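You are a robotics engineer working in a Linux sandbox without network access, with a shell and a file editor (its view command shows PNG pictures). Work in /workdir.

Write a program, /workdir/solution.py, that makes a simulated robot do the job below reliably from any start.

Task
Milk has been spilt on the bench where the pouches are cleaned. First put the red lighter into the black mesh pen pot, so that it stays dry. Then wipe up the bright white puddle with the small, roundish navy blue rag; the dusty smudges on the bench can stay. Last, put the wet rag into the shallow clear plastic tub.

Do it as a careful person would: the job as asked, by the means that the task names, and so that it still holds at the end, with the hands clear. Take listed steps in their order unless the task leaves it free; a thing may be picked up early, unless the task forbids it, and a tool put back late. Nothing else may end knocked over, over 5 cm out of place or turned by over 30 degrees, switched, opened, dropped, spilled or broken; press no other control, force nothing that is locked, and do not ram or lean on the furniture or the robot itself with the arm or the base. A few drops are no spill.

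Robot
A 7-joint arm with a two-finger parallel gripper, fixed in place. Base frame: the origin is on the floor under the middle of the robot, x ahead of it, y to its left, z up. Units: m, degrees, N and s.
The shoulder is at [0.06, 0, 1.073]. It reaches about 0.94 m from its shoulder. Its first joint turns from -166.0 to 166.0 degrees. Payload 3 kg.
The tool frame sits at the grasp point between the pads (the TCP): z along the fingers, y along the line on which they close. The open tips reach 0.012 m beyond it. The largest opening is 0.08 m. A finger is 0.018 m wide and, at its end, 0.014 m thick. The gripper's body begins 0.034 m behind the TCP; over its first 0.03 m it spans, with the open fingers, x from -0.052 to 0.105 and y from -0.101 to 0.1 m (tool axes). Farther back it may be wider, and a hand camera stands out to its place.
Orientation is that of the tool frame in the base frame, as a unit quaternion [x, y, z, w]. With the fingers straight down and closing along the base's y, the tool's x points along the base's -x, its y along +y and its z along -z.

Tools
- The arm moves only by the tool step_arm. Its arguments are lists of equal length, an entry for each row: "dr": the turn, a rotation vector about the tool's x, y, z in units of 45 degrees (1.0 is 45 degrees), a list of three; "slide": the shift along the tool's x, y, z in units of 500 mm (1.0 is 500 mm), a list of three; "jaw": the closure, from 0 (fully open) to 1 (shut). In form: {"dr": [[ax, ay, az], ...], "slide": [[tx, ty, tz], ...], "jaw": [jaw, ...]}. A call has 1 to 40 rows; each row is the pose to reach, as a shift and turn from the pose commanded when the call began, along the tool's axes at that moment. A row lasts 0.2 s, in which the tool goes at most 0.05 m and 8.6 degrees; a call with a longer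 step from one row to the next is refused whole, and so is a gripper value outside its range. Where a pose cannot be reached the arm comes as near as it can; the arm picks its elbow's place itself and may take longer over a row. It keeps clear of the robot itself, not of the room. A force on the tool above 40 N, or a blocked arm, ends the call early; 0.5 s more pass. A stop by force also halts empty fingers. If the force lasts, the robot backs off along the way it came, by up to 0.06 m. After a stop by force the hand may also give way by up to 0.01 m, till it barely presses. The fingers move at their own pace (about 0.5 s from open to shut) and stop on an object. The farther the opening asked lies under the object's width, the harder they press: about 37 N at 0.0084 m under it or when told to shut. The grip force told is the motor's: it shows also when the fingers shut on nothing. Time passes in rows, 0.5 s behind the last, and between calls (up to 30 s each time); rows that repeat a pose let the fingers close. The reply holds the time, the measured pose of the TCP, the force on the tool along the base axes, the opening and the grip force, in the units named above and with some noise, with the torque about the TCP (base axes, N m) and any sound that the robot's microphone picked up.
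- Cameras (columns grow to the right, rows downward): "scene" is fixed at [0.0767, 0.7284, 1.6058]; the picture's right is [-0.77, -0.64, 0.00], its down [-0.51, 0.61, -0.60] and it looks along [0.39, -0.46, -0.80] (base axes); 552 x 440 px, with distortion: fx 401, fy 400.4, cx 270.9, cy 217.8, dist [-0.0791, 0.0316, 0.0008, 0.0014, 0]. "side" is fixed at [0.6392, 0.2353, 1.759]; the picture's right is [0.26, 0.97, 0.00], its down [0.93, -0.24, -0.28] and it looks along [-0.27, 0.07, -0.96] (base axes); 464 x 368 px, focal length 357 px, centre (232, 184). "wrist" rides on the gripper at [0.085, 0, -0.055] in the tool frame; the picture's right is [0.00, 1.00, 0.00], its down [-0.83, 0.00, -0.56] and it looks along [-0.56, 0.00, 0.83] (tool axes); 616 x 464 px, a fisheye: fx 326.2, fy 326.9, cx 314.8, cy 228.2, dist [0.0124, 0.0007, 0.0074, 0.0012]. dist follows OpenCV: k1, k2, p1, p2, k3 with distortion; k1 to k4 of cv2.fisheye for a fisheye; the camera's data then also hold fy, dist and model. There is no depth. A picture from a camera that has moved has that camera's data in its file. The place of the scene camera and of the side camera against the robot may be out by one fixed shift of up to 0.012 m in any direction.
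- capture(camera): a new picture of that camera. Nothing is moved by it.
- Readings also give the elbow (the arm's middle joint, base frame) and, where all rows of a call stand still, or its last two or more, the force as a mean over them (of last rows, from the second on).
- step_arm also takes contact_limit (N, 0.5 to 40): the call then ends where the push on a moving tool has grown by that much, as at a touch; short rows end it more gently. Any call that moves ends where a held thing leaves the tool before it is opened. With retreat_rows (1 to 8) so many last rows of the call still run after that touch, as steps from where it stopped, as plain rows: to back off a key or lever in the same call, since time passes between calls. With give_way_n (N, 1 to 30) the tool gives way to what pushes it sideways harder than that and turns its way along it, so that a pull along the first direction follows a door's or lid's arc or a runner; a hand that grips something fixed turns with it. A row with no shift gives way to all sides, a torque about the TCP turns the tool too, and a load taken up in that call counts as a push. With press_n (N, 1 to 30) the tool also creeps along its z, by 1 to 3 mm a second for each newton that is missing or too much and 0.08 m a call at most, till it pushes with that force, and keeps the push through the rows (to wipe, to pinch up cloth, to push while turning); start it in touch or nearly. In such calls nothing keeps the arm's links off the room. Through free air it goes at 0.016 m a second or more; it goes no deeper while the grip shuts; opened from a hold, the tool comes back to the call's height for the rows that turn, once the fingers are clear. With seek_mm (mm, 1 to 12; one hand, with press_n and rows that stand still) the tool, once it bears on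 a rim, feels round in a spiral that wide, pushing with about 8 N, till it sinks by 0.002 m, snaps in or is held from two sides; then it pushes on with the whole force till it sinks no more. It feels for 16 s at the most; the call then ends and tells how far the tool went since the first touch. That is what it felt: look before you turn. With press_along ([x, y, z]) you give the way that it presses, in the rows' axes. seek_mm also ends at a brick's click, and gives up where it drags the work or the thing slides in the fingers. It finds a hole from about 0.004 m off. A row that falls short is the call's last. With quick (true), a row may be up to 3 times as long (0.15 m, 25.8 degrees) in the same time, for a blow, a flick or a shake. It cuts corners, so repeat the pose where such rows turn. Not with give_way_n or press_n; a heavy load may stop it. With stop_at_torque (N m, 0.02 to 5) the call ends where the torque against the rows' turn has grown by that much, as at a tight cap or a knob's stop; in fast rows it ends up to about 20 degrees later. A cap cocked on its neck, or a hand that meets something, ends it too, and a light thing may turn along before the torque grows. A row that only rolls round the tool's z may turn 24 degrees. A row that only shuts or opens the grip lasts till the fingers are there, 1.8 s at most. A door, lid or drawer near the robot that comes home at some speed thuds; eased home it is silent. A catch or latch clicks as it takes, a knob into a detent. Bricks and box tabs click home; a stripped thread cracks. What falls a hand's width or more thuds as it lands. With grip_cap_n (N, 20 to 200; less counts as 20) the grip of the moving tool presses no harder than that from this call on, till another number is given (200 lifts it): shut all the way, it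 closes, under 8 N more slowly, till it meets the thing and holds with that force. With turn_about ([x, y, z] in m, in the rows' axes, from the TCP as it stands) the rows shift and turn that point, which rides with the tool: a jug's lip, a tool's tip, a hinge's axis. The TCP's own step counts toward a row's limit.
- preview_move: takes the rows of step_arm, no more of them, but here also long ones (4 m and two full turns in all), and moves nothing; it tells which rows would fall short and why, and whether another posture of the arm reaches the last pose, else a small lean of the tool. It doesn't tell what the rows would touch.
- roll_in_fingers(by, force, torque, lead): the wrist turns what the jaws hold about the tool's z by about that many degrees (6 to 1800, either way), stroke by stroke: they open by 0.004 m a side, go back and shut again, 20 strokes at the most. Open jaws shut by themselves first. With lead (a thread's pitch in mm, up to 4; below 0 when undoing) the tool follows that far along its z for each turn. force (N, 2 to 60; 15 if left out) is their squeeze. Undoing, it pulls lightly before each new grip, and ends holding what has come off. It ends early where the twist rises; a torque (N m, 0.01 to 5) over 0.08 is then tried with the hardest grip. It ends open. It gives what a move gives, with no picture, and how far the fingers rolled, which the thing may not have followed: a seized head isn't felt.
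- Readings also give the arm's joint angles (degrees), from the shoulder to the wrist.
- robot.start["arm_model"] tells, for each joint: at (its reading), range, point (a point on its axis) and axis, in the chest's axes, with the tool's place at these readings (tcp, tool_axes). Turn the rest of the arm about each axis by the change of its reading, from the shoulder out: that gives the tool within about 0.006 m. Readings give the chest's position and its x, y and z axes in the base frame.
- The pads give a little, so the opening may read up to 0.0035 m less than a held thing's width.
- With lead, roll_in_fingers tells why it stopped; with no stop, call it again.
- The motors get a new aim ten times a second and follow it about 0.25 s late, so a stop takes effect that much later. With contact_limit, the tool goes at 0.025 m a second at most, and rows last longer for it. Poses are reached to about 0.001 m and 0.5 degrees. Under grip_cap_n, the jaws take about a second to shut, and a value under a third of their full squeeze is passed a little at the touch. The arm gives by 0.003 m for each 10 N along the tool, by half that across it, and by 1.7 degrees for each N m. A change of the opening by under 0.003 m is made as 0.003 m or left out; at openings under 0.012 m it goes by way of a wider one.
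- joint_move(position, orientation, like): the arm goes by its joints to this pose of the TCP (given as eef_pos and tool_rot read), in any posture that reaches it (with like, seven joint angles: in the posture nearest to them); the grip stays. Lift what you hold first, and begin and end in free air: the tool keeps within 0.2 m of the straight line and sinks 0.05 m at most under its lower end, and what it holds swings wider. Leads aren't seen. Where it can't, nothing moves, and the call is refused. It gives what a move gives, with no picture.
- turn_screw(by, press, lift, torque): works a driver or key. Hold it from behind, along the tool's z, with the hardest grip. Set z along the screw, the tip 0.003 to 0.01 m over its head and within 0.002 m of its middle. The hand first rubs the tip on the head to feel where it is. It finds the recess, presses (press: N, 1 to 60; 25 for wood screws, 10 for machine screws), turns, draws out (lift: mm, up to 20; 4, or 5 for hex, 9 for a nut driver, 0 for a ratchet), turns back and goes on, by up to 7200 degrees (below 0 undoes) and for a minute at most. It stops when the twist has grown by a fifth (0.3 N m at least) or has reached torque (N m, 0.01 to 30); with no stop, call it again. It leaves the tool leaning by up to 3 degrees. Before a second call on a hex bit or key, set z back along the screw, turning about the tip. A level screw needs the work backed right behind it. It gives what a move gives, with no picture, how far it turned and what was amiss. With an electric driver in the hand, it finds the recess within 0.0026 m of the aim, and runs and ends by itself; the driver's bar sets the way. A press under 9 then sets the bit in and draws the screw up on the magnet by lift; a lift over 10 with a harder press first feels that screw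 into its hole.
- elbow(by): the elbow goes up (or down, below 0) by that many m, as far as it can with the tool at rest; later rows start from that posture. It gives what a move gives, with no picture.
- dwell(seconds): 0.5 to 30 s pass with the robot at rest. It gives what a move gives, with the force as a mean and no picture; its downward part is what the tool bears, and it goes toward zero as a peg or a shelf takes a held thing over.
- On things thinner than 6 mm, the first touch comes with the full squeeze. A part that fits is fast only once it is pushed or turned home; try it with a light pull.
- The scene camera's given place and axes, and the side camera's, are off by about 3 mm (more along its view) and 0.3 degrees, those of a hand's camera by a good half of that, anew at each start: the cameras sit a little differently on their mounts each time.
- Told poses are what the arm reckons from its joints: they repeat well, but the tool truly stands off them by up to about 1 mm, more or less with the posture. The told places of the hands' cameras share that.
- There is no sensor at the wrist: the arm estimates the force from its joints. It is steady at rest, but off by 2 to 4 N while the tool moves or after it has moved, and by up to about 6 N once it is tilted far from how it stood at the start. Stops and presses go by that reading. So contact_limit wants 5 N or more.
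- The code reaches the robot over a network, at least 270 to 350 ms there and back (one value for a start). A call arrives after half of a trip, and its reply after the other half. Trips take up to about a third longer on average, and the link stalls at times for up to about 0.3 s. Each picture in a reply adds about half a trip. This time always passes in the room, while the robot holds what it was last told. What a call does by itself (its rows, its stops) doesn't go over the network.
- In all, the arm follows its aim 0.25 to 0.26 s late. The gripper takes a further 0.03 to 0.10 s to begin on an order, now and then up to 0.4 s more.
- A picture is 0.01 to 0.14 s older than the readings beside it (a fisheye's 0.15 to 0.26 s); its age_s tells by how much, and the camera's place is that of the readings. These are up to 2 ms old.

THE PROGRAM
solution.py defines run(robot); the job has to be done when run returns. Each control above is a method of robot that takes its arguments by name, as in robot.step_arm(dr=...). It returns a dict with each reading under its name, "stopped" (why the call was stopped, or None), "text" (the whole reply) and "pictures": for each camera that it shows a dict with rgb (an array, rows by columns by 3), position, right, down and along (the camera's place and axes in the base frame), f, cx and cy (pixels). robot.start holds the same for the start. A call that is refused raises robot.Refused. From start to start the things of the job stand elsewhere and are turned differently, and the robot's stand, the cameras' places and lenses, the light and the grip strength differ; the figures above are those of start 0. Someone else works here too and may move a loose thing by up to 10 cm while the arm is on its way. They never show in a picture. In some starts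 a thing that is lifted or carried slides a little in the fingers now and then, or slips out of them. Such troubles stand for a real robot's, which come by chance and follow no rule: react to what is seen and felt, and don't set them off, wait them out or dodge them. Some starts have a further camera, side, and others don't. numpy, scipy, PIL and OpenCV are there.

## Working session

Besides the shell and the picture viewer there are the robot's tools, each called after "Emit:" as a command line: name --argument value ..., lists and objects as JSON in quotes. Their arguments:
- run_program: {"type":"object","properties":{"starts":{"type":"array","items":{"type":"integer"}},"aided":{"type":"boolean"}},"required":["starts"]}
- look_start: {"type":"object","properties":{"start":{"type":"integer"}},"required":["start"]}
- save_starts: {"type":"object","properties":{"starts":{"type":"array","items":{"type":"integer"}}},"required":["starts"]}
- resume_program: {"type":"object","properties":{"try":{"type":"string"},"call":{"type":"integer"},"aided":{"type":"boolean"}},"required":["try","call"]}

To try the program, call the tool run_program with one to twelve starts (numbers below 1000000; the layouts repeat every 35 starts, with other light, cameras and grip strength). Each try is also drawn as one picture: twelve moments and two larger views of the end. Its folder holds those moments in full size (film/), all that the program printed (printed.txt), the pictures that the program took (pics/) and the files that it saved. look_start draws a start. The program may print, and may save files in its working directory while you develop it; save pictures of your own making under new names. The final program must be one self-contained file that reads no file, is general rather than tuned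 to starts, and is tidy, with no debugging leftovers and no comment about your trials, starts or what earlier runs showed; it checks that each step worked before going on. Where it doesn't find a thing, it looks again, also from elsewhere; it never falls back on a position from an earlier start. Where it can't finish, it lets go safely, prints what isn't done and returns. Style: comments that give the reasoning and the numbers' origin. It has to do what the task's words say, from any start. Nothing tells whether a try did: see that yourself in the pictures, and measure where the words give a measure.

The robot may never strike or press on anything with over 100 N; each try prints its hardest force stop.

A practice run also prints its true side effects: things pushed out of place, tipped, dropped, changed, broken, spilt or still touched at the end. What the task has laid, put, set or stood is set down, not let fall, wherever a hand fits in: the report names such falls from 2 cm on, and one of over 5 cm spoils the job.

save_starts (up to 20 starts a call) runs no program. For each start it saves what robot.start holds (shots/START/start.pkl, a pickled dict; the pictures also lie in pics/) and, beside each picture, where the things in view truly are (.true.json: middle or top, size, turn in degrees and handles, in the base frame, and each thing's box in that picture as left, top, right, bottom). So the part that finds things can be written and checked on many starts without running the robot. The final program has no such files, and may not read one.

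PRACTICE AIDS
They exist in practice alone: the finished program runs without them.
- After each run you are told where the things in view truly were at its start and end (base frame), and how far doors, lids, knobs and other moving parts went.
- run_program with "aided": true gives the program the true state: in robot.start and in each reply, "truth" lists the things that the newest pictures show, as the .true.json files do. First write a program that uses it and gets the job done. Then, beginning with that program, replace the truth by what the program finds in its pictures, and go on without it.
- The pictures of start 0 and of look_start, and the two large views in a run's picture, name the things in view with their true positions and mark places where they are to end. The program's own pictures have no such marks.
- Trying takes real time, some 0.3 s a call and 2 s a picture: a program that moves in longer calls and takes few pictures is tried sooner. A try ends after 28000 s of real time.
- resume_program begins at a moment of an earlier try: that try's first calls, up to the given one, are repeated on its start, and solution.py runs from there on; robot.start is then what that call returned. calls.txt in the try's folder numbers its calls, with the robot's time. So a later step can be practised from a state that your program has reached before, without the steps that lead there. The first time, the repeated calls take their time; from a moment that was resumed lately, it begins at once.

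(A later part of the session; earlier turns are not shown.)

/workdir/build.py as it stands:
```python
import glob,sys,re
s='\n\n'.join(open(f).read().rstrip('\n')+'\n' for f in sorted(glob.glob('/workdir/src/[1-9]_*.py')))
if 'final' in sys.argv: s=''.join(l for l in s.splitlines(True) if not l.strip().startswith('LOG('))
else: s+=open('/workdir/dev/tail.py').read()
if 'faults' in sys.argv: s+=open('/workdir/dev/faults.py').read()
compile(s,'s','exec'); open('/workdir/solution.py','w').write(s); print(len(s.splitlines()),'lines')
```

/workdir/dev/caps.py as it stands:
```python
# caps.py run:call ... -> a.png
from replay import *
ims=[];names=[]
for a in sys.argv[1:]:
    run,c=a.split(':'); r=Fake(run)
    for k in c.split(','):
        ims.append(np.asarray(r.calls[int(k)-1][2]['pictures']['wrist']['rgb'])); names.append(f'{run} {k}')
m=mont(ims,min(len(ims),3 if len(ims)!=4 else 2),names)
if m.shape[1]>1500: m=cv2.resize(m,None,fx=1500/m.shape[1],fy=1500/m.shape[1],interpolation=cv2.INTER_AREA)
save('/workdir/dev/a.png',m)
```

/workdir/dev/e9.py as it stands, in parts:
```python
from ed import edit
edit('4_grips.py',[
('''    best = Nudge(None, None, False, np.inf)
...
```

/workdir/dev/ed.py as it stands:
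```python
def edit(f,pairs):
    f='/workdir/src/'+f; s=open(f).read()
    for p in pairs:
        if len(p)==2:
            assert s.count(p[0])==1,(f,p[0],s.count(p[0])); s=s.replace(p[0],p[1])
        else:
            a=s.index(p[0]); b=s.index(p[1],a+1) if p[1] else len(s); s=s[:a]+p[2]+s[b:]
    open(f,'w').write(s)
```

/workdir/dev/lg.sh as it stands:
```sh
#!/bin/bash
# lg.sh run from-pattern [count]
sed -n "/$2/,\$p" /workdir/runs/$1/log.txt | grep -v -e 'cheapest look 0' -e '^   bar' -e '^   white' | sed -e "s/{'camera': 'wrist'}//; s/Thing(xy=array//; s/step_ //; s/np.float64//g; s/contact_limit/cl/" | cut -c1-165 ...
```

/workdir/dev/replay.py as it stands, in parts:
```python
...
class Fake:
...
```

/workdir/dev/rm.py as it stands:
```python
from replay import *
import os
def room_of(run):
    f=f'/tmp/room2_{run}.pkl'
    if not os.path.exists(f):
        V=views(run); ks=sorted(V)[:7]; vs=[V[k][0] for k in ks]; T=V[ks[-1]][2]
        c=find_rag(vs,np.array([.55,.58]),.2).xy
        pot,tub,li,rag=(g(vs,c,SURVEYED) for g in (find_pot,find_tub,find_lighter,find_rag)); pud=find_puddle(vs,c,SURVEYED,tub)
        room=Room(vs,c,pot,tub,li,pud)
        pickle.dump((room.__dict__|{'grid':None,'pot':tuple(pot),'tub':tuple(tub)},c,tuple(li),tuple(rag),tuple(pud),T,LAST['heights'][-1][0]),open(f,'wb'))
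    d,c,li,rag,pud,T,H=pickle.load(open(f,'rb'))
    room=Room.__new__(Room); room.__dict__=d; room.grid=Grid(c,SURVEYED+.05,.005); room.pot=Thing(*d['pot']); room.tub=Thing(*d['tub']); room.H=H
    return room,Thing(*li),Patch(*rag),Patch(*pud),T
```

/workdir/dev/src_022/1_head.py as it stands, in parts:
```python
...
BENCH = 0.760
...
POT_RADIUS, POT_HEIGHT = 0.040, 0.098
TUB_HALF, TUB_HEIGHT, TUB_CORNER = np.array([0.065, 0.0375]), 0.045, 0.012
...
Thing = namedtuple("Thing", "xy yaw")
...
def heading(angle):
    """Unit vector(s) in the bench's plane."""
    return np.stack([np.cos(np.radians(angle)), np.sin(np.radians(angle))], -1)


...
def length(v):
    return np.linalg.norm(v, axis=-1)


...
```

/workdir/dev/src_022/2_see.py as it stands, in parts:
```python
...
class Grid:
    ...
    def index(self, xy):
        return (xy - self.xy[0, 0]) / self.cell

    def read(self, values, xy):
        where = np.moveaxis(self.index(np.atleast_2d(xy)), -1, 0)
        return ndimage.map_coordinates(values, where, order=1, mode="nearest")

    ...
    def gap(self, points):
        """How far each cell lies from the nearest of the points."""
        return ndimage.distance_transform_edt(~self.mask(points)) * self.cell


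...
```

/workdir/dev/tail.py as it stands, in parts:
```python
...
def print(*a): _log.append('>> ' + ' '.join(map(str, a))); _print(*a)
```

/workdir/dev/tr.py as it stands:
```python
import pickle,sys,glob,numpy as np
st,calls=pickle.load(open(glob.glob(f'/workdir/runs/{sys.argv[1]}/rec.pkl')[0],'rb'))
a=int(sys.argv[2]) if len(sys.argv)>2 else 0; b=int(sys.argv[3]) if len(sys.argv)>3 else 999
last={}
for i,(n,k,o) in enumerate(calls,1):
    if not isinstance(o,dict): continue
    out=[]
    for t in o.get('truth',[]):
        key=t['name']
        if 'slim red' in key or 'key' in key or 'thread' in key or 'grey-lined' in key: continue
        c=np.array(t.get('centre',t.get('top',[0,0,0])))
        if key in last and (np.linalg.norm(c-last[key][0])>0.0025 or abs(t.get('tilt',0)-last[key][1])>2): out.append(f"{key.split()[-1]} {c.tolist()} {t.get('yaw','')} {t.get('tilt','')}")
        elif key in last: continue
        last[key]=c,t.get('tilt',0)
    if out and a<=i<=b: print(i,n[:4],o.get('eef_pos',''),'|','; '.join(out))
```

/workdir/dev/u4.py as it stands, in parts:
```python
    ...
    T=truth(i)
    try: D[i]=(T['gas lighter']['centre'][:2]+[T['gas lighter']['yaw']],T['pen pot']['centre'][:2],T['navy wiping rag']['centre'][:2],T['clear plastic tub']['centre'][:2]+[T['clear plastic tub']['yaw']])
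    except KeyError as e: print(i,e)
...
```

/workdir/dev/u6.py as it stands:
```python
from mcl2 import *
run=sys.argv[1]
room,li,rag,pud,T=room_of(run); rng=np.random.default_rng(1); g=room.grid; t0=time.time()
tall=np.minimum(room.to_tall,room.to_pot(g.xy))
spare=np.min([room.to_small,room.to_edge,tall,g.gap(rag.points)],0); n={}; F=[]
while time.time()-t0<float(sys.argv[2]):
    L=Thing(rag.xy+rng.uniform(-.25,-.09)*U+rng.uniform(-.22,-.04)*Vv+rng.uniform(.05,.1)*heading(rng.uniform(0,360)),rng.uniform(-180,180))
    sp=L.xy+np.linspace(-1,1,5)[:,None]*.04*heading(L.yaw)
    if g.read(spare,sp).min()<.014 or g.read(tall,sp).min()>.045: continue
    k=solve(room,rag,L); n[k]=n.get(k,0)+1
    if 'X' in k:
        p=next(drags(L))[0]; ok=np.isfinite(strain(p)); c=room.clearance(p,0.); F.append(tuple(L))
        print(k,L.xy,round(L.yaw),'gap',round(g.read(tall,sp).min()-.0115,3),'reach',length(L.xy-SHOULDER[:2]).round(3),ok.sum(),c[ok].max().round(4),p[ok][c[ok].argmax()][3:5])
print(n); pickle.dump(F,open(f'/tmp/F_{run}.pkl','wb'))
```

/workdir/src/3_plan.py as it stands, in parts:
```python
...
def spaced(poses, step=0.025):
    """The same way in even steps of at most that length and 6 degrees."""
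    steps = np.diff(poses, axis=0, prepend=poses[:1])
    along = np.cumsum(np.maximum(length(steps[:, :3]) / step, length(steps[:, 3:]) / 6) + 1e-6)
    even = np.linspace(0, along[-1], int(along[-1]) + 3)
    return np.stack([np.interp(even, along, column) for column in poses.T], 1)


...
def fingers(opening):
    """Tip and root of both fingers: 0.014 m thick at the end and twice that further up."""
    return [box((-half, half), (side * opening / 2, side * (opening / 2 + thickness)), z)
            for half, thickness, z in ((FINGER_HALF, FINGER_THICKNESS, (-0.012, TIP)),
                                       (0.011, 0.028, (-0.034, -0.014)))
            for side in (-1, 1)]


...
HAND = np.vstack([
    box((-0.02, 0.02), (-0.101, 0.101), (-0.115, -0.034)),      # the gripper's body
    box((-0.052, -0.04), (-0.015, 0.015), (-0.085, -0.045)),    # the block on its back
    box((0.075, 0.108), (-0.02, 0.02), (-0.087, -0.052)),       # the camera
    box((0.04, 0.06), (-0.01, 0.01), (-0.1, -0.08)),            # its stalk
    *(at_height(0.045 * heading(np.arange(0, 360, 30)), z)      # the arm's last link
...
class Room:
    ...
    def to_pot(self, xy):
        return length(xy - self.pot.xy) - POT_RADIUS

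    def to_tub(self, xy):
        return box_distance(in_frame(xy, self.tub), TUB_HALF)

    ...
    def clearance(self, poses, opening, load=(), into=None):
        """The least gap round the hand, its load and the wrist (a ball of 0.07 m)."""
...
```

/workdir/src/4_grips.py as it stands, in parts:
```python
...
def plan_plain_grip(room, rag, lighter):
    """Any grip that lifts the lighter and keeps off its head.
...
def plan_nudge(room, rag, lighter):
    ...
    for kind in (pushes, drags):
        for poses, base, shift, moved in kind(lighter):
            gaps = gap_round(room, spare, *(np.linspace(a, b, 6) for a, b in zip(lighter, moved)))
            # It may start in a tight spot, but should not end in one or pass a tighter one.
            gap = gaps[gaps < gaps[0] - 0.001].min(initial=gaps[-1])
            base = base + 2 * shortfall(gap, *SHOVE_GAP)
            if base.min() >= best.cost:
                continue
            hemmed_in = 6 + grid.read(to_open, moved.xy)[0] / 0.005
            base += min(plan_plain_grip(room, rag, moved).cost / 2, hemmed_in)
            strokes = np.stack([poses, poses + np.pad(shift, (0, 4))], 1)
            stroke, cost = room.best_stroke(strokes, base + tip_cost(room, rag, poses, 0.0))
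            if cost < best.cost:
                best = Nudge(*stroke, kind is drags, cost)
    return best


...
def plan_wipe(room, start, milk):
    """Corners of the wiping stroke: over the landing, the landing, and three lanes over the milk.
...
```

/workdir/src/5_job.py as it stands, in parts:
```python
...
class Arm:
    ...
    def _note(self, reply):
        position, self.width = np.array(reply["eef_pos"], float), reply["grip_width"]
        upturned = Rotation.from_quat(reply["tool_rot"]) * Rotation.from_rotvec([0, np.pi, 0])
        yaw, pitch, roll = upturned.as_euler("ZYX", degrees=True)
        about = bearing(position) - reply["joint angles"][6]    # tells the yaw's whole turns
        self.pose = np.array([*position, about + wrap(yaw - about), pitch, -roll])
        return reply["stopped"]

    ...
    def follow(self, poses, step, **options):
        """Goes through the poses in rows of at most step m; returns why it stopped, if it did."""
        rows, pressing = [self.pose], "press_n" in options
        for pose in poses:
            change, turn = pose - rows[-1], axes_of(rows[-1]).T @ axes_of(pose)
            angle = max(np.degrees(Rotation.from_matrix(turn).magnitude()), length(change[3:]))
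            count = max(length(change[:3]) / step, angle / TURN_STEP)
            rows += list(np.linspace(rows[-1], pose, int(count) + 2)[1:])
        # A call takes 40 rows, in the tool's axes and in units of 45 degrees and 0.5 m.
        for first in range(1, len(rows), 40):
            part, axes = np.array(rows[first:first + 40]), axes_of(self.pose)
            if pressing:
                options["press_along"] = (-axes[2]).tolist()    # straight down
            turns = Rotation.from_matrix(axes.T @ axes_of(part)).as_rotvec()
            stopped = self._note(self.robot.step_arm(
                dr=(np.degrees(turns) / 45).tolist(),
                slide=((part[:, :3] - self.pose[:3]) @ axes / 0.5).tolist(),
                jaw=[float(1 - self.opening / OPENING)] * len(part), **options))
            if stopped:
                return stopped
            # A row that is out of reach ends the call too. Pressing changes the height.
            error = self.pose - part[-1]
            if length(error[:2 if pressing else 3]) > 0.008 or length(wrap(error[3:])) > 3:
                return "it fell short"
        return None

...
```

```bash
cd /workdir/dev; cat > e10.py <<'EOF'
from ed import edit
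edit('4_grips.py',[
("hemmed_in = 6 + grid","hemmed_in = 10 + grid"),
("min(plan_plain_grip(room, rag, moved).cost / 2, hemmed_in)","min(plan_plain_grip(room, rag, moved).cost, hemmed_in)"),
])
EOF
python e10.py; export OMP_NUM_THREADS=1; python u6.py 023_start24 200 > /tmp/o1 & python u6.py 018_start81 200 > /tmp/o2; wait; cat /tmp/o1 /tmp/o2
cat > mcw.py <<'EOF'
from rm import *
run=sys.argv[1]; room,li,rag,pud,T=room_of(run); g=room.grid
for d in (.1,.12,.14):
  for a in range(-150,31,30):
    p=pud.xy+d*heading(a)
    if g.read(np.min([room.to_edge,room.to_tall,g.gap(rag.points)],0),p)[0]<.04: continue
    room.pot=Thing(p,0)
    try:
        s=plan_wipe(room,np.r_[rag.xy,.9,50,0,0],pud.points); S=spaced(s,.005)
        print(d,a,'cost %.1f gap %.3f len %.3f'%(LAST['wipe'][-1][0],room.clearance(S,0.003).min(),length(s[2,:2]-s[1,:2])),s[0,3:5].round(),'pot %.3f'%room.to_pot(S[:,:2]).min(),'far milk %.3f'%length(pud.points[:,None]-S[5:,:2]).min(1).max())
    except Setback as e: print(d,a,e)
EOF
python mcw.py 023_start24 > /tmp/o1 & python mcw.py 023_start27 > /tmp/o2; wait; cat /tmp/o1; echo; cat /tmp/o2
```

```text
pX [0.3982 0.7665] 122 gap 0.003 reach 0.838 60 -0.0007 [ 51.1913 -28.    ]
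X [0.3799 0.6236] 160 gap 0.003 reach 0.701 212 0.0 [-42.1533  22.    ]
{'g': 46, 'dg': 42, 'pX': 1, 'pg': 1, 'f': 14, 'dpg': 2, 'df': 7, 'pddg': 1, 'ddg': 1, 'pf': 1, 'dpdg': 1, 'X': 1}
pX [0.4331 0.6605] 122 gap 0.003 reach 0.759 144 -0.0004 [ 45.5389 -28.    ]
{'g': 50, 'pX': 1, 'pg': 2, 'f': 16, 'dg': 43, 'ddg': 3, 'df': 6, 'dpg': 1, 'pf': 2, 'dpf': 1, 'pdg': 1}
0.1 -150 cost 16.7 gap 0.006 len 0.098 [192.   0.] pot 0.061 far milk 0.049
0.1 -120 cost 29.5 gap 0.002 len 0.098 [237.  12.] pot 0.073 far milk 0.052
0.1 -90 cost 27.3 gap 0.003 len 0.098 [267.   0.] pot 0.060 far milk 0.049
0.1 -60 cost 20.8 gap 0.003 len 0.098 [252.   0.] pot 0.048 far milk 0.040
0.1 -30 cost 11.6 gap 0.018 len 0.098 [ -3. -12.] pot 0.066 far milk 0.055
0.1 0 cost 8.9 gap 0.016 len 0.098 [-3.  0.] pot 0.068 far milk 0.052
0.1 30 cost 9.0 gap 0.025 len 0.098 [ 27. -12.] pot 0.067 far milk 0.044
0.12 -150 cost 11.2 gap 0.010 len 0.131 [192.   0.] pot 0.061 far milk 0.033
0.12 -120 cost 12.5 gap 0.011 len 0.098 [12.  0.] pot 0.093 far milk 0.052
0.12 -60 cost 11.7 gap 0.009 len 0.098 [72.  0.] pot 0.071 far milk 0.043
0.12 -30 cost 9.3 gap 0.026 len 0.098 [12.  0.] pot 0.077 far milk 0.049
0.12 0 cost 6.9 gap 0.026 len 0.098 [12.  0.] pot 0.084 far milk 0.046
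0.14 -150 cost 6.5 gap 0.014 len 0.164 [192.   0.] pot 0.062 far milk 0.017
0.14 -120 cost 8.6 gap 0.009 len 0.164 [237.  12.] pot 0.078 far milk 0.017
0.14 -60 cost 6.9 gap 0.024 len 0.098 [72.  0.] pot 0.091 far milk 0.043
0.14 -30 cost 7.1 gap 0.022 len 0.131 [ 12. -12.] pot 0.088 far milk 0.038
0.14 0 cost 6.2 gap 0.016 len 0.131 [27.  0.] pot 0.074 far milk 0.025

0.1 -150 cost 11.7 gap 0.015 len 0.095 [185.   0.] pot 0.067 far milk 0.053
0.1 -120 cost 27.9 gap 0.002 len 0.095 [230.  12.] pot 0.071 far milk 0.053
0.1 -90 cost 19.0 gap 0.004 len 0.095 [35. 12.] pot 0.054 far milk 0.047
0.1 -60 cost 17.8 gap 0.005 len 0.095 [65. 12.] pot 0.048 far milk 0.039
0.1 -30 cost 10.6 gap 0.013 len 0.095 [-10.   0.] pot 0.068 far milk 0.052
0.1 0 cost 9.1 gap 0.026 len 0.095 [  5. -12.] pot 0.067 far milk 0.048
0.1 30 cost 8.9 gap 0.026 len 0.095 [ 35. -12.] pot 0.067 far milk 0.042
0.12 -150 cost 8.6 gap 0.016 len 0.127 [185.   0.] pot 0.068 far milk 0.036
0.12 -120 cost 10.6 gap 0.005 len 0.158 [230.   0.] pot 0.057 far milk 0.019
0.12 -60 cost 10.0 gap 0.019 len 0.095 [65. 12.] pot 0.072 far milk 0.041
0.12 -30 cost 6.7 gap 0.028 len 0.095 [5. 0.] pot 0.081 far milk 0.051
0.12 0 cost 5.3 gap 0.018 len 0.127 [5. 0.] pot 0.070 far milk 0.031
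0.14 -150 cost 4.8 gap 0.014 len 0.158 [185.   0.] pot 0.078 far milk 0.020
0.14 -120 cost 7.2 gap 0.013 len 0.127 [5. 0.] pot 0.082 far milk 0.036
0.14 -60 cost 6.4 gap 0.027 len 0.095 [65.  0.] pot 0.092 far milk 0.041
0.14 -30 cost 5.3 gap 0.018 len 0.127 [20.  0.] pot 0.071 far milk 0.029
0.14 0 cost 3.4 gap 0.029 len 0.127 [20.  0.] pot 0.081 far milk 0.025
```

```bash
cd /workdir; python build.py; cd dev; cat > audit.py <<'EOF'
from rm import *
def rows(prev,k):
    R=Rotation.from_quat(prev['tool_rot']); P=np.array(prev['eef_pos'])+R.apply(np.array(k['slide'])*.5)
    Q=R*Rotation.from_rotvec(np.radians(np.array(k['dr'])*45))
    P=np.vstack([prev['eef_pos'],P]); M=np.concatenate([R.as_matrix()[None],Q.as_matrix()])
    return np.vstack([P,(P[1:]+P[:-1])/2]),np.concatenate([M,(M[1:]+M[:-1])/2])
for d in sorted(sum((glob.glob(f'/workdir/runs/{p}*') for p in sys.argv[1:]),[])):
    run=d.split('/')[-1]; room,li,rag,pud,T=room_of(run); r=Fake(run); prev=r.start; out=[]
    for i,(n,k,o) in enumerate(r.calls,1):
        if not isinstance(o,dict): continue
        if n=='step_arm':
            room.pot=Thing(np.array(T['pen pot']['centre'][:2]),0); t=T['clear plastic tub']; room.tub=Thing(np.array(t['centre'][:2]),t['yaw'])
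            P,M=rows(prev,k)
            if length(P[-1]-prev['eef_pos'])>.003:
                for name,pts in (('hand',HAND),('fing',np.vstack(fingers(o['grip_width'])))):
                    X=P[:,None]+pts@M.transpose(0,2,1); xy,h=X[...,:2],X[...,2]-BENCH
                    hull=ndimage.map_coordinates(room.field,[*np.moveaxis(room.grid.index(xy),-1,0),h/.005],order=1,mode='nearest').min()
                    tub=np.hypot(room.to_tub(xy),np.maximum(h-TUB_HEIGHT,0)).min(); pot=np.hypot(np.maximum(room.to_pot(xy),0),np.maximum(h-POT_HEIGHT,0)).min()
                    if room.to_pot(P[:,:2]).max()<0: pot=1
                    if room.to_tub(P[:,:2]).max()<0: tub*=4
                    out+=[f'{i}:{name}-{a} {v*1000:.0f}' for a,v in (('hull',hull),('tub',tub),('pot',pot)) if v<.008]
        if 'eef_pos' in o: prev=o
        T=T|{x['name']:x for x in o.get('truth',[])}
    print(run,*out,sep='  ',flush=True)
EOF
python audit.py 023 018_start7
```

```text
1732 lines
018_start72
018_start75
018_start77
023_start24  55:hand-pot 0
023_start27  17:hand-hull 5  19:hand-hull 5  20:hand-hull 5  22:hand-hull 4  23:hand-hull 5  55:hand-pot 0  56:hand-pot 3
023_start28
023_start29
023_start31
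```

Emit:
run_program --starts '[24,27,29,59,62,64,40,46]' --aided true

```text
start 24: the program ran to its end; ended at 227 s after 83 calls; force stops 0; side effects: none; picture: runs/025_start24/film.png
truly, at the start (base frame, m): gas lighter middle [0.433, 0.665, 0.766], turned -118.0 degrees; pen pot middle [0.354, 0.577, 0.809], turned -6.0 degrees; navy wiping rag middle [0.56, 0.649, 0.761], its own corners [[0.496, 0.612, 0.761], [0.539, 0.574, 0.761], [0.638, 0.638, 0.761], [0.559, 0.724, 0.761]], 100% lying open; clear plastic tub middle [0.629, 0.48, 0.782], turned -59.0 degrees
truly, at the end (base frame, m): gas lighter middle [0.343, 0.586, 0.804], turned 178.0 degrees; pen pot middle [0.353, 0.577, 0.809], turned -6.0 degrees; navy wiping rag middle [0.634, 0.483, 0.776], its own corners [[0.601, 0.461, 0.793], [0.611, 0.445, 0.766], [0.669, 0.462, 0.765], [0.64, 0.528, 0.794]], 33% lying open; clear plastic tub middle [0.629, 0.48, 0.782], turned -59.0 degrees; deep teal pouch middle [0.753, 0.587, 0.87]; tailor's chalk middle [0.5, 0.571, 0.763], turned 35.0 degrees; shallow teal pouch middle [0.791, 0.661, 0.82]; slim red pouch middle [0.848, 0.505, 0.818]; slim red pouch middle [0.848, 0.505, 0.779]; slim red pouch middle [0.78, 0.69, 0.778]; narrow teal pouch middle [0.743, 0.824, 0.81]; black-lined red pouch middle [0.415, 0.829, 0.828]; wooden toggle middle [0.778, 0.212, 0.762], turned -45.0 degrees; small toothbrush for seams middle [0.763, 0.17, 0.764], turned -45.0 degrees
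truly, parts that move: lighter key slides from 0 (shut) to 5 (open) mm: -0 at the start, -0 to -0 on the way, -0 at the end; spray trigger turns from 0 (shut) to 20 (open) degrees: -0 at the start, -0 to -0 on the way, -0 at the end
some milk is left; trying again
some milk is left; trying again
The lighter is in the pot, the milk is wiped up and the rag is in the tub.

start 27: the program ran to its end; ended at 175 s after 67 calls; force stops 0; side effects: none; picture: runs/025_start27/film.png
truly, at the start (base frame, m): gas lighter middle [0.406, 0.714, 0.766], turned 106.0 degrees; pen pot middle [0.436, 0.508, 0.809], turned 2.0 degrees; navy wiping rag middle [0.631, 0.578, 0.761], its own corners [[0.566, 0.542, 0.761], [0.61, 0.504, 0.761], [0.709, 0.567, 0.761], [0.63, 0.654, 0.761]], 100% lying open; clear plastic tub middle [0.685, 0.415, 0.782], turned 164.0 degrees
truly, at the end (base frame, m): gas lighter middle [0.445, 0.664, 0.766], turned 91.0 degrees; pen pot middle [0.39, 0.581, 0.809], turned 6.0 degrees; navy wiping rag middle [0.631, 0.578, 0.761], its own corners [[0.566, 0.542, 0.761], [0.61, 0.504, 0.761], [0.709, 0.567, 0.761], [0.63, 0.654, 0.761]], 100% lying open; clear plastic tub middle [0.685, 0.415, 0.782], turned 164.0 degrees; black-lined red pouch middle [0.486, 0.759, 0.828]; lighter key middle [0.451, 0.628, 0.766], slid to -0.0 (shut 0.0, open 0.005); tailor's chalk middle [0.571, 0.5, 0.763], turned 35.0 degrees; spray head middle [0.37, 0.947, 0.912], turned 93.0 degrees; spray trigger middle [0.369, 0.97, 0.895], turned to -0.0 degrees (shut 0.0, open 20.0); spray bottle middle [0.37, 0.932, 0.823], turned 93.0 degrees; deep teal pouch middle [0.824, 0.517, 0.87]; narrow teal pouch middle [0.813, 0.753,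 0.81]; cord end middle [0.193, 0.813, 0.762], turned 22.0 degrees; shallow teal pouch middle [0.861, 0.591, 0.82]; slim red pouch middle [0.851, 0.62, 0.778]; grey-lined red pouch middle [0.134, 0.851, 0.847]
truly, parts that move: lighter key slides from 0 (shut) to 5 (open) mm: -0 at the start, -0 to -0 on the way, -0 at the end; spray trigger turns from 0 (shut) to 20 (open) degrees: -0 at the start, -0 to -0 on the way, -0 at the end
the lighter is not to be seen where it was; trying again
the pot is not to be seen where it was; trying again
found no room for the hand at the lighter; trying again
found no room for the hand at the lighter; trying again
found no room for the hand at the lighter; trying again
found no room for the hand at the lighter; trying again
found no room for the hand at the lighter; trying again
found no room for the hand at the lighter. Not done: putting the lighter into the pot, wiping up the milk, putting the rag into the tub.

start 29: the program ran to its end; ended at 206 s after 80 calls; force stops 0; side effects: none; picture: runs/025_start29/film.png
truly, at the start (base frame, m): gas lighter middle [0.408, 0.666, 0.766], turned 150.0 degrees; pen pot middle [0.411, 0.421, 0.809], turned 146.0 degrees; navy wiping rag middle [0.56, 0.579, 0.761], its own corners [[0.495, 0.542, 0.761], [0.539, 0.504, 0.761], [0.638, 0.567, 0.761], [0.559, 0.654, 0.761]], 100% lying open; clear plastic tub middle [0.735, 0.244, 0.782], turned -49.0 degrees; grey-lined red pouch middle [0.063, 0.851, 0.847]
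truly, at the end (base frame, m): gas lighter middle [0.407, 0.435, 0.804], turned 155.0 degrees; pen pot middle [0.411, 0.421, 0.809], turned 146.0 degrees; navy wiping rag middle [0.735, 0.244, 0.775], its own corners [[0.76, 0.185, 0.796], [0.789, 0.214, 0.77], [0.709, 0.294, 0.765], [0.701, 0.267, 0.765]], 46% lying open; clear plastic tub middle [0.735, 0.244, 0.782], turned -49.0 degrees; deep teal pouch middle [0.753, 0.517, 0.87]; slim red pouch middle [0.848, 0.435, 0.818]; wooden toggle middle [0.778, 0.142, 0.762], turned -45.0 degrees; slim red pouch middle [0.848, 0.435, 0.779]; small toothbrush for seams middle [0.763, 0.1, 0.764], turned -45.0 degrees; shallow teal pouch middle [0.79, 0.591, 0.82]; tailor's chalk middle [0.5, 0.5, 0.763], turned 35.0 degrees; slim red pouch middle [0.78, 0.62, 0.778]; tape roll on its spool middle [1.034, 0.077, 0.842], turned 172.0 degrees
truly, parts that move: spray trigger turns from 0 (shut) to 20 (open) degrees: -0 at the start, -0 to -0 on the way, -0 at the end; lighter key slides from 0 (shut) to 5 (open) mm: -0 at the start, -0 to -0 on the way, -0 at the end
The lighter is in the pot, the milk is wiped up and the rag is in the tub.

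start 59: the program ran to its end; ended at 192 s after 75 calls; force stops 0; side effects: none; picture: runs/025_start59/film.png
truly, at the start (base frame, m): gas lighter middle [0.433, 0.665, 0.766], turned -118.0 degrees; pen pot middle [0.354, 0.577, 0.809], turned -6.0 degrees; navy wiping rag middle [0.56, 0.649, 0.761], its own corners [[0.496, 0.612, 0.761], [0.539, 0.574, 0.761], [0.638, 0.638, 0.761], [0.559, 0.724, 0.761]], 100% lying open; clear plastic tub middle [0.629, 0.48, 0.782], turned -59.0 degrees
truly, at the end (base frame, m): gas lighter middle [0.354, 0.576, 0.796], turned -154.0 degrees; pen pot middle [0.353, 0.577, 0.809], turned -6.0 degrees; navy wiping rag middle [0.628, 0.485, 0.775], its own corners [[0.605, 0.454, 0.798], [0.632, 0.424, 0.765], [0.653, 0.504, 0.776], [0.625, 0.549, 0.775]], 44% lying open; clear plastic tub middle [0.629, 0.48, 0.782], turned -59.0 degrees; deep teal pouch middle [0.753, 0.587, 0.87]; tailor's chalk middle [0.5, 0.571, 0.763], turned 35.0 degrees; shallow teal pouch middle [0.791, 0.661, 0.82]; slim red pouch middle [0.848, 0.505, 0.818]; slim red pouch middle [0.848, 0.505, 0.779]; slim red pouch middle [0.78, 0.69, 0.778]; narrow teal pouch middle [0.743, 0.824, 0.81]; black-lined red pouch middle [0.415, 0.829, 0.828]; wooden toggle middle [0.778, 0.212, 0.762], turned -45.0 degrees
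truly, parts that move: spray trigger turns from 0 (shut) to 20 (open) degrees: -0 at the start, -0 to -0 on the way, -0 at the end; lighter key slides from 0 (shut) to 5 (open) mm: -0 at the start, -0 to -0 on the way, -0 at the end
some milk is left; trying again
The lighter is in the pot, the milk is wiped up and the rag is in the tub.

start 62: the program ran to its end; ended at 191 s after 70 calls; force stops 0; side effects: none; picture: runs/025_start62/film.png
truly, at the start (base frame, m): gas lighter middle [0.406, 0.714, 0.766], turned 106.0 degrees; pen pot middle [0.436, 0.508, 0.809], turned 2.0 degrees; navy wiping rag middle [0.631, 0.578, 0.761], its own corners [[0.566, 0.542, 0.761], [0.61, 0.504, 0.761], [0.709, 0.567, 0.761], [0.63, 0.654, 0.761]], 100% lying open; clear plastic tub middle [0.685, 0.415, 0.782], turned 164.0 degrees
truly, at the end (base frame, m): gas lighter middle [0.442, 0.665, 0.766], turned 89.0 degrees; pen pot middle [0.383, 0.579, 0.809], turned 3.0 degrees; navy wiping rag middle [0.631, 0.578, 0.761], its own corners [[0.566, 0.542, 0.761], [0.61, 0.504, 0.761], [0.709, 0.567, 0.761], [0.63, 0.654, 0.761]], 100% lying open; clear plastic tub middle [0.685, 0.415, 0.782], turned 164.0 degrees; black-lined red pouch middle [0.486, 0.759, 0.828]; lighter key middle [0.448, 0.629, 0.766], slid to -0.0 (shut 0.0, open 0.005); spray head middle [0.37, 0.947, 0.912], turned 93.0 degrees; tailor's chalk middle [0.571, 0.5, 0.763], turned 35.0 degrees; spray trigger middle [0.369, 0.97, 0.895], turned to -0.0 degrees (shut 0.0, open 20.0); spray bottle middle [0.37, 0.932, 0.823], turned 93.0 degrees; grey-lined red pouch middle [0.134, 0.851, 0.847]; grey-lined red pouch middle [0.134, 0.866, 0.79]
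truly, parts that move: lighter key slides from 0 (shut) to 5 (open) mm: -0 at the start, -0 to -0 on the way, -0 at the end; spray trigger turns from 0 (shut) to 20 (open) degrees: -0 at the start, -0 to -0 on the way, -0 at the end
the hand met something on its way down to the lighter; trying again
the pot is not to be seen where it was; trying again
found no room for the hand at the lighter; trying again
found no room for the hand at the lighter; trying again
found no room for the hand at the lighter; trying again
found no room for the hand at the lighter; trying again
found no room for the hand at the lighter; trying again
found no room for the hand at the lighter. Not done: putting the lighter into the pot, wiping up the milk, putting the rag into the tub.

start 64: the program ran to its end; ended at 221 s after 88 calls; force stops 0; side effects: none; picture: runs/025_start64/film.png
truly, at the start (base frame, m): gas lighter middle [0.408, 0.666, 0.766], turned 150.0 degrees; pen pot middle [0.411, 0.421, 0.809], turned 146.0 degrees; navy wiping rag middle [0.56, 0.579, 0.761], its own corners [[0.495, 0.542, 0.761], [0.539, 0.504, 0.761], [0.638, 0.567, 0.761], [0.559, 0.654, 0.761]], 100% lying open; clear plastic tub middle [0.735, 0.244, 0.782], turned -49.0 degrees
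truly, at the end (base frame, m): gas lighter middle [0.41, 0.434, 0.804], turned 110.0 degrees; pen pot middle [0.411, 0.421, 0.809], turned 146.0 degrees; navy wiping rag middle [0.737, 0.241, 0.776], its own corners [[0.787, 0.209, 0.765], [0.758, 0.212, 0.766], [0.715, 0.308, 0.776], [0.736, 0.248, 0.765]], 39% lying open; clear plastic tub middle [0.735, 0.244, 0.782], turned -49.0 degrees; deep teal pouch middle [0.753, 0.517, 0.87]; wooden toggle middle [0.778, 0.142, 0.762], turned -45.0 degrees; slim red pouch middle [0.848, 0.435, 0.818]; small toothbrush for seams middle [0.763, 0.1, 0.764], turned -45.0 degrees; slim red pouch middle [0.848, 0.435, 0.779]; shallow teal pouch middle [0.79, 0.591, 0.82]; tailor's chalk middle [0.5, 0.5, 0.763], turned 35.0 degrees; tape roll on its spool middle [1.034, 0.077, 0.842], turned 172.0 degrees; slim red pouch middle [0.78, 0.62, 0.778]
truly, parts that move: spray trigger turns from 0 (shut) to 20 (open) degrees: -0 at the start, -0 to -0 on the way, -0 at the end; lighter key slides from 0 (shut) to 5 (open) mm: -0 at the start, -0 to -0 on the way, -0 at the end
the lighter is not to be seen where it was; trying again
The lighter is in the pot, the milk is wiped up and the rag is in the tub.

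start 40: the program ran to its end; ended at 182 s after 67 calls; force stops 0; side effects: none; picture: runs/025_start40/film.png
truly, at the start (base frame, m): gas lighter middle [0.312, 0.661, 0.766], turned 162.0 degrees; pen pot middle [0.397, 0.402, 0.809], turned 46.0 degrees; navy wiping rag middle [0.489, 0.578, 0.761], its own corners [[0.425, 0.542, 0.761], [0.468, 0.504, 0.761], [0.567, 0.567, 0.761], [0.488, 0.654, 0.761]], 100% lying open; clear plastic tub middle [0.607, 0.276, 0.782], turned 101.0 degrees
truly, at the end (base frame, m): gas lighter middle [0.39, 0.41, 0.803], turned 164.0 degrees; pen pot middle [0.397, 0.402, 0.809], turned 46.0 degrees; navy wiping rag middle [0.604, 0.278, 0.774], its own corners [[0.629, 0.218, 0.765], [0.62, 0.266, 0.765], [0.629, 0.336, 0.797], [0.592, 0.309, 0.765]], 51% lying open; clear plastic tub middle [0.607, 0.276, 0.782], turned 101.0 degrees; deep teal pouch middle [0.683, 0.517, 0.87]; slim red pouch middle [0.777, 0.435, 0.818]; slim red pouch middle [0.777, 0.435, 0.779]; wooden toggle middle [0.707, 0.142, 0.762], turned -45.0 degrees; small toothbrush for seams middle [0.692, 0.1, 0.764], turned -45.0 degrees; tailor's chalk middle [0.429, 0.5, 0.763], turned 35.0 degrees; shallow teal pouch middle [0.72, 0.591, 0.82]; slim red pouch middle [0.709, 0.62, 0.778]
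truly, parts that move: lighter key slides from 0 (shut) to 5 (open) mm: -0 at the start, -0 to -0 on the way, -0 at the end; spray trigger turns from 0 (shut) to 20 (open) degrees: -0 at the start, -0 to -0 on the way, -0 at the end
The lighter is in the pot, the milk is wiped up and the rag is in the tub.

start 46: the program ran to its end; ended at 281 s after 114 calls; force stops 0; side effects: none; picture: runs/025_start46/film.png
truly, at the start (base frame, m): gas lighter middle [0.449, 0.609, 0.766], turned 7.0 degrees; pen pot middle [0.454, 0.451, 0.809], turned -122.0 degrees; navy wiping rag middle [0.595, 0.543, 0.761], its own corners [[0.531, 0.506, 0.761], [0.574, 0.468, 0.761], [0.673, 0.532, 0.761], [0.594, 0.618, 0.761]], 100% lying open; clear plastic tub middle [0.615, 0.315, 0.782], turned 5.0 degrees
truly, at the end (base frame, m): gas lighter middle [0.455, 0.461, 0.803], turned 97.0 degrees; pen pot middle [0.454, 0.451, 0.809], turned -122.0 degrees; navy wiping rag middle [0.616, 0.308, 0.774], its own corners [[0.554, 0.314, 0.794], [0.565, 0.277, 0.769], [0.675, 0.309, 0.765], [0.646, 0.326, 0.765]], 42% lying open; clear plastic tub middle [0.615, 0.315, 0.782], turned 5.0 degrees; deep teal pouch middle [0.789, 0.481, 0.87]; slim red pouch middle [0.884, 0.399, 0.818]; tailor's chalk middle [0.535, 0.465, 0.763], turned 35.0 degrees; slim red pouch middle [0.884, 0.399, 0.779]; wooden toggle middle [0.813, 0.106, 0.762], turned -45.0 degrees; small toothbrush for seams middle [0.798, 0.064, 0.764], turned -45.0 degrees; shallow teal pouch middle [0.826, 0.555, 0.82]; slim red pouch middle [0.816, 0.584, 0.778]
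truly, parts that move: lighter key slides from 0 (shut) to 5 (open) mm: -0 at the start, -0 to -0 on the way, -0 at the end; spray trigger turns from 0 (shut) to 20 (open) degrees: -0 at the start, -0 to -0 on the way, -0 at the end
the lighter is not to be seen where it was; trying again
some milk is left; trying again
The lighter is in the pot, the milk is wiped up and the rag is in the tub.
```

```bash
cd /workdir; for s in 27 62 46 64; do echo == $s; python dev/tr.py 025_start$s | grep -v '| rag [^;]*$' | cut -c1-200; done; dev/lg.sh 025_start27 '^14 ' 75 | grep -v route
```

```text
== 27
20 step [0.4578, 0.6669, 0.7872] | lighter [0.454, 0.667, 0.766] 106.0 0
27 step [0.4925, 0.6357, 0.8211] | pot [0.383, 0.591, 0.809] 1.0 0
32 step [0.489, 0.6358, 0.8209] | pot [0.387, 0.589, 0.809] 2.0 0
35 step [0.4894, 0.6366, 0.7817] | pot [0.403, 0.591, 0.815] 2.0 11
37 step [0.4695, 0.6294, 0.7767] | lighter [0.446, 0.663, 0.766] 91.0 0; pot [0.391, 0.583, 0.813] 5.0 7
38 step [0.4676, 0.6295, 0.8131] | pot [0.39, 0.581, 0.809] 6.0 0
== 62
20 step [0.4551, 0.6677, 0.7865] | lighter [0.454, 0.667, 0.766] 106.0 0
31 step [0.4646, 0.6308, 0.7755] | lighter [0.442, 0.665, 0.766] 89.0 0
36 step [0.4415, 0.6644, 0.8192] | pot [0.37, 0.574, 0.809] 4.0 0
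38 step [0.441, 0.6638, 0.799] | pot [0.377, 0.576, 0.809] 4.0 0
39 step [0.441, 0.6643, 0.7839] | pot [0.382, 0.579, 0.809] 3.0 0
== 46
19 step [0.4139, 0.5911, 0.7765] | lighter [0.457, 0.59, 0.766] 37.0 0
29 step [0.4561, 0.589, 0.7999] | lighter [0.457, 0.589, 0.791] 47.0 0
30 step [0.2445, 0.4998, 0.8009] | lighter [0.245, 0.501, 0.791] 51.0 1
31 step [0.2454, 0.4993, 0.7755] | lighter [0.246, 0.5, 0.766] 51.0 0
37 step [0.2648, 0.5241, 0.8214] | lighter [0.314, 0.548, 0.766] 38.0 0
38 capt  | lighter [0.319, 0.552, 0.766] 38.0 0
49 step [0.3014, 0.5075, 0.7864] | lighter [0.304, 0.517, 0.766] 37.0 0
59 step [0.3028, 0.514, 0.7993] | lighter [0.304, 0.515, 0.792] 37.0 0
60 step [0.2434, 0.4844, 0.7983] | lighter [0.244, 0.485, 0.79] 20.0 1
61 step [0.2435, 0.4843, 0.7738] | lighter [0.244, 0.485, 0.766] 20.0 0
72 step [0.2727, 0.4942, 0.8017] | lighter [0.244, 0.484, 0.791] 19.0 1
73 step [0.4487, 0.4629, 0.9604] | lighter [0.449, 0.463, 0.928] 106.0 71
75 step [0.453, 0.4478, 0.8585] | lighter [0.454, 0.448, 0.826] 107.0 71
76 step [0.453, 0.4478, 0.8577] | lighter [0.455, 0.461, 0.803] 97.0 64
== 64
20 step [0.4252, 0.6191, 0.7868] | lighter [0.443, 0.606, 0.766] 150.0 0
32 step [0.4435, 0.6038, 0.8008] | lighter [0.442, 0.607, 0.792] 120.0 0
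33 step [0.3848, 0.5743, 0.7997] | lighter [0.382, 0.576, 0.791] 152.0 0
34 step [0.3831, 0.5735, 0.7752] | lighter [0.38, 0.575, 0.766] 153.0 1
40 step [0.3512, 0.5893, 0.8211] | lighter [0.355, 0.593, 0.766] 150.0 0
41 capt  | lighter [0.328, 0.613, 0.766] 147.0 0
42 step [0.3401, 0.5965, 0.93] | lighter [0.313, 0.623, 0.766] 145.0 0
52 step [0.2869, 0.6416, 0.8019] | lighter [0.313, 0.623, 0.791] 145.0 0
53 step [0.3997, 0.4295, 0.9605] | lighter [0.398, 0.431, 0.926] 141.0 75
55 step [0.4125, 0.42, 0.8581] | lighter [0.411, 0.422, 0.824] 141.0 75
56 step [0.4122, 0.4202, 0.8576] | lighter [0.41, 0.434, 0.804] 110.0 68
14 capture 
   mount 471 [ 1.779  -0.0653 -0.2951] [-0.2793 -0.1116  0.2498] 0.002 0.0005663136641902119
   pot ([0.4373, 0.5069]), yaw=0.0) 0.5952404141426086
   tub ([0.6863, 0.4134]), yaw=164.0) 0.7262105941772461
   foot grip [   0.3987    0.7442    0.7762 -254.3578   20.        0.    ] inf
   other Nudge(start=array([  0.4093,   0.7144,   0.7868,  39.0164, -28.    ,   0.    ]), end=array([  0.4593,   0.6654,   0.7868,  39.0164, -28.    ,   0.    ]), on
15 30  t46.3 p[0.4108, 0.7159, 0.8454] F[-1.1, -0.6, 0.6] w0.0/21.1 q[78, 53, -17, 83, -1, 21, 33]  
16 capture 
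   pot ([0.3523, 0.6174]), yaw=0.0) 0.06151091679930687
   lighter at [-0.0316 -0.0094] [0.0405 0.0173]
17 2  t48.2 p[0.409, 0.714, 0.8246] F[0.1, -2.3, 1.9] w0.0/21.3 q[79, 55, -18, 83, -2, 19, 34]  
18 5 {'cl': 6} t50.0 p[0.4092, 0.7149, 0.8002] F[-0.9, 0.4, -1.3] w0.0/21.0 q[78, 58, -17, 81, -1, 18, 34]  
19 7 {'press_n': 8} t52.2 p[0.4095, 0.716, 0.7878] F[-1.1, -2.2, 8.2] w0.0/20.7 q[78, 60, -17, 80, -1, 18, 35]  
20 15 {'press_n': 8} t56.0 p[0.4578, 0.6669, 0.7872] F[-4.1, 0.1, 10.1] w0.0/21.1 q[72, 56, -14, 87, -2, 12, 29]  
21 3  t57.4 p[0.4593, 0.6643, 0.8211] F[-2.1, -2.6, -0.9] w0.0/20.8 q[72, 52, -15, 90, -2, 15, 28]  
   cheapest look 2.6815396610455884 253 5040
22 31  t64.6 p[0.361, 0.709, 0.9302] F[-1.1, 0.3, 0.2] w0.0/20.9 q[64, 44, 11, 78, -45, 54, -88]  
23 1  t66.0 p[0.3612, 0.7089, 0.93] F[-0.6, -0.9, 0.6] w0.08/0.2 q[64, 44, 11, 78, -45, 54, -87]  
24 capture 
25 8  t69.1 p[0.4106, 0.6648, 0.9302] F[-2.7, 0.1, -0.3] w0.08/0.2 q[59, 40, 10, 84, -44, 52, -86]  
26 capture 
   foot grip [   0.4476    0.6945    0.7762 -254.1975   20.        0.    ] inf
   other Nudge(start=array([ 0.4915,  0.6363,  0.7748, 35.8025, -7.    ,  0.    ]), end=array([ 0.4694,  0.63  ,  0.7748, 35.8025, -7.    ,  0.    ]), on_top=False, 
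27 31  t80.0 p[0.4925, 0.6357, 0.8211] F[-1.3, -0.9, 2.3] w0.0/22.5 q[59, 55, -4, 74, 1, 46, 21]  
28 capture 
   pot ([0.3828, 0.5954]), yaw=0.0) 0.273445188999176
   lighter at [-0.0263 -0.0092] [0.0075 0.0159]
>> the lighter is not to be seen where it was; trying again
   cheapest look 2.3632729148557776 299 5040
29 21  t86.0 p[0.4813, 0.6231, 0.9293] F[-2.2, 0.0, 0.9] w0.0/22.3 q[51, 53, -4, 60, 34, 79, 81]  
30 1  t87.5 p[0.4813, 0.6231, 0.9295] F[-2.2, 0.0, 1.0] w0.0796/0.0 q[51, 53, -4, 60, 34, 79, 81]  
31 capture 
   foot grip [   0.4473    0.6956    0.7762 -254.9315   20.        0.    ] inf
   other Nudge(start=array([  0.4893,   0.6359,   0.7756,  35.0685, -14.    ,   0.    ]), end=array([  0.4671,   0.6299,   0.7756,  35.0685, -14.    ,   0.    ]), on
32 22  t96.3 p[0.489, 0.6358, 0.8209] F[-0.1, -2.3, 1.0] w0.0/22.7 q[62, 52, -6, 81, -1, 34, 23]  
33 capture 
   pot ([0.2023, 0.2719]), yaw=0.0) 0.0
   lighter at [-0.0275 -0.0095] [0.0392 0.0169]
34 2  t98.1 p[0.4888, 0.6359, 0.7999] F[-1.5, -0.7, 0.1] w0.0/22.5 q[62, 54, -6, 81, 0, 32, 24]  
35 5 {'cl': 6} t100.2 p[0.4894, 0.6366, 0.7817] F[-1.0, -1.1, 2.8] w0.0/22.8 q[61, 56, -6, 80, 0, 31, 24] stopped in row 5: the force on the tool changed by as much 
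36 2 {'cl': 6} t101.5 p[0.4884, 0.6352, 0.7765] F[-1.7, -0.5, 3.5] w0.0/22.8 q[62, 57, -6, 80, -1, 31, 24]  
37 5  t103.4 p[0.4695, 0.6294, 0.7767] F[-0.1, -1.0, 6.4] w0.0/22.2 q[63, 54, -6, 85, -1, 29, 25]  
38 3  t104.8 p[0.4676, 0.6295, 0.8131] F[-2.3, -0.1, -0.9] w0.0/22.8 q[63, 50, -7, 87, -1, 31, 25]  
   cheapest look 2.4575550250038267 296 5040
39 22  t110.3 p[0.4818, 0.6237, 0.931] F[-2.6, -0.6, 0.3] w0.0/22.8 q[51, 53, -3, 59, 34, 79, 81]  
40 1  t111.9 p[0.4816, 0.6238, 0.9311] F[-2.5, -0.7, 0.3] w0.08/0.0 q[51, 53, -3, 59, 34, 79, 81]  
41 capture 
   foot grip [   0.4456    0.6958    0.7762 -270.       20.        0.    ] inf
   other Grip(pose=array([ 0.4456,  0.6633,  0.7738, 60.    ,  0.    ,  0.    ]), opening=(0.052000000000000005), hold=array([0.    , 0.    , 0.7738, 0.    , 0.    ,
   cheapest lay the lighter down 4.2291437906687035 259 2496
42 24  t121.1 p[0.4456, 0.6644, 0.8187] F[-0.4, -1.9, -0.1] w0.052/0.1 q[59, 59, 1, 64, -1, 57, 1]  
43 capture 
   pot ([0.3883, 0.5834]), yaw=0.0) 0.41480934619903564
>> the pot is not to be seen where it was; trying again
   cheapest look 1.18466597013518 680 5040
44 17  t126.3 p[0.4345, 0.5835, 0.9302] F[-1.1, -1.0, 0.0] w0.052/0.1 q[50, 48, 1, 66, 22, 86, 45]  
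45 1  t127.5 p[0.4345, 0.5834, 0.93] F[-1.1, -1.0, 0.0] w0.08/0.1 q[50, 48, 1, 66, 22, 86, 45]  
46 capture 
   pot ([0.3908, 0.5799]), yaw=0.0) 0.768343985080719
   foot grip [   0.4456    0.6958    0.7762 -270.       20.        0.    ] inf
   other Grip(pose=array([   0.4456,    0.6633,    0.7762, -300.    ,  -20.    ,    0.    ]), opening=(0.052000000000000005), hold=array([   0.    ,    0.    ,    0.
>> found no room for the hand at the lighter; trying again
47 6  t131.9 p[0.4374, 0.5802, 0.9301] F[-1.1, -1.1, 0.4] w0.08/0.2 q[50, 48, 1, 67, 22, 86, 45]  
48 capture 
   pot ([0.3908, 0.5804]), yaw=0.0) 0.767575740814209
```

View /workdir/runs/025_start27/film.png

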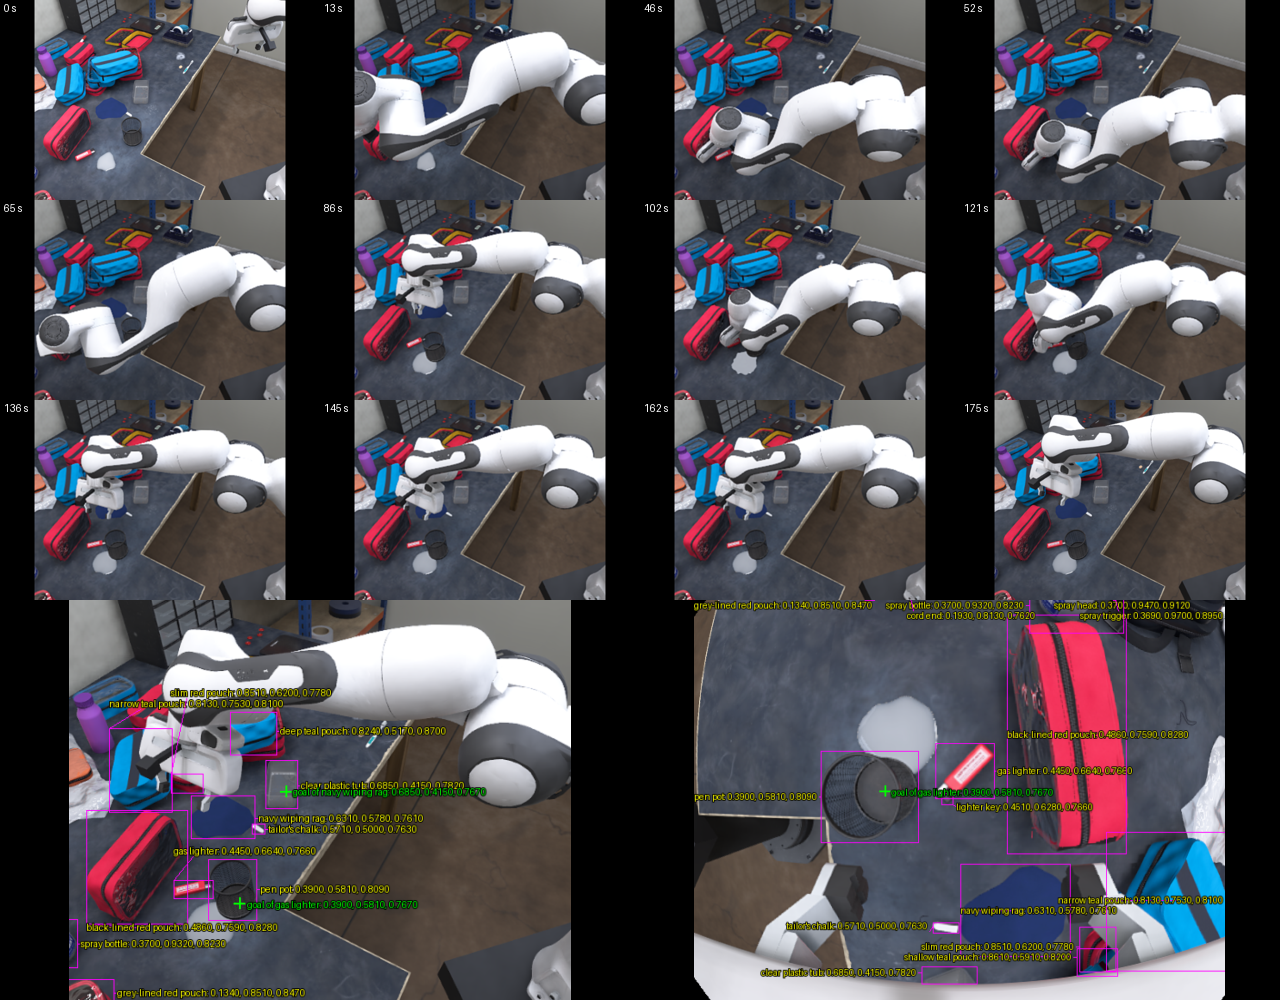

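```bash
cd /workdir/dev; python audit.py 025; cat > u8.py <<'EOF'
import glob,re,numpy as np
out=[]
for f in sorted(glob.glob('/workdir/runs/0[12][0-9]_*/log.txt')):
    run=f.split('/')[-2]
    if run<'014': continue
    L=open(f).read().splitlines(); first=None
    for i,l in enumerate(L):
        m=re.match(r'   pot Thing\(xy=array\(\[(.*?),(.*?)\]\), yaw=0.0\) (\S+)',l)
        if not m: continue
        x,y,s=map(float,m.groups())
        if first is None: first=np.array([x,y]); continue
        d=np.hypot(*(first-[x,y]))
        if .015<d<.11 and s>.1 and ('lighter at' in L[i+1] or L[i+1].startswith('   rag')): print(run,L[i-1][:4],round(d,3),round(s,2))
        if 'lighter at' in L[i+1] or L[i+1].startswith('   rag'): out.append((d<.015,s))
out=np.array(out); print(len(out),'last looks; pot confirmed in',(out[:,0]*(out[:,1]>.2)).sum())
EOF
python u8.py; python caps.py 025_start27:28 025_start27:33 025_start62:37 025_start27:43
```

```text
025_start24
025_start27  29:hand-pot 1  32:hand-pot 0  34:hand-pot 0  35:hand-pot 0  36:hand-pot 0  37:hand-pot 0  38:hand-pot 0  39:hand-pot 0
025_start29
025_start40
025_start46
025_start59
025_start62  38:hand-pot 0  39:hand-pot 0  40:hand-pot 0  41:hand-pot 0  42:hand-pot 3
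025_start64
017_start88 31 c 0.052 0.11
017_start88 56 c 0.045 0.12
020_start109 97 c 0.043 0.12
020_start112 53 c 0.087 0.18
020_start112 102  0.073 0.18
025_start27 28 c 0.104 0.27
025_start62 37 c 0.095 0.29
241 last looks; pot confirmed in 12.0
```

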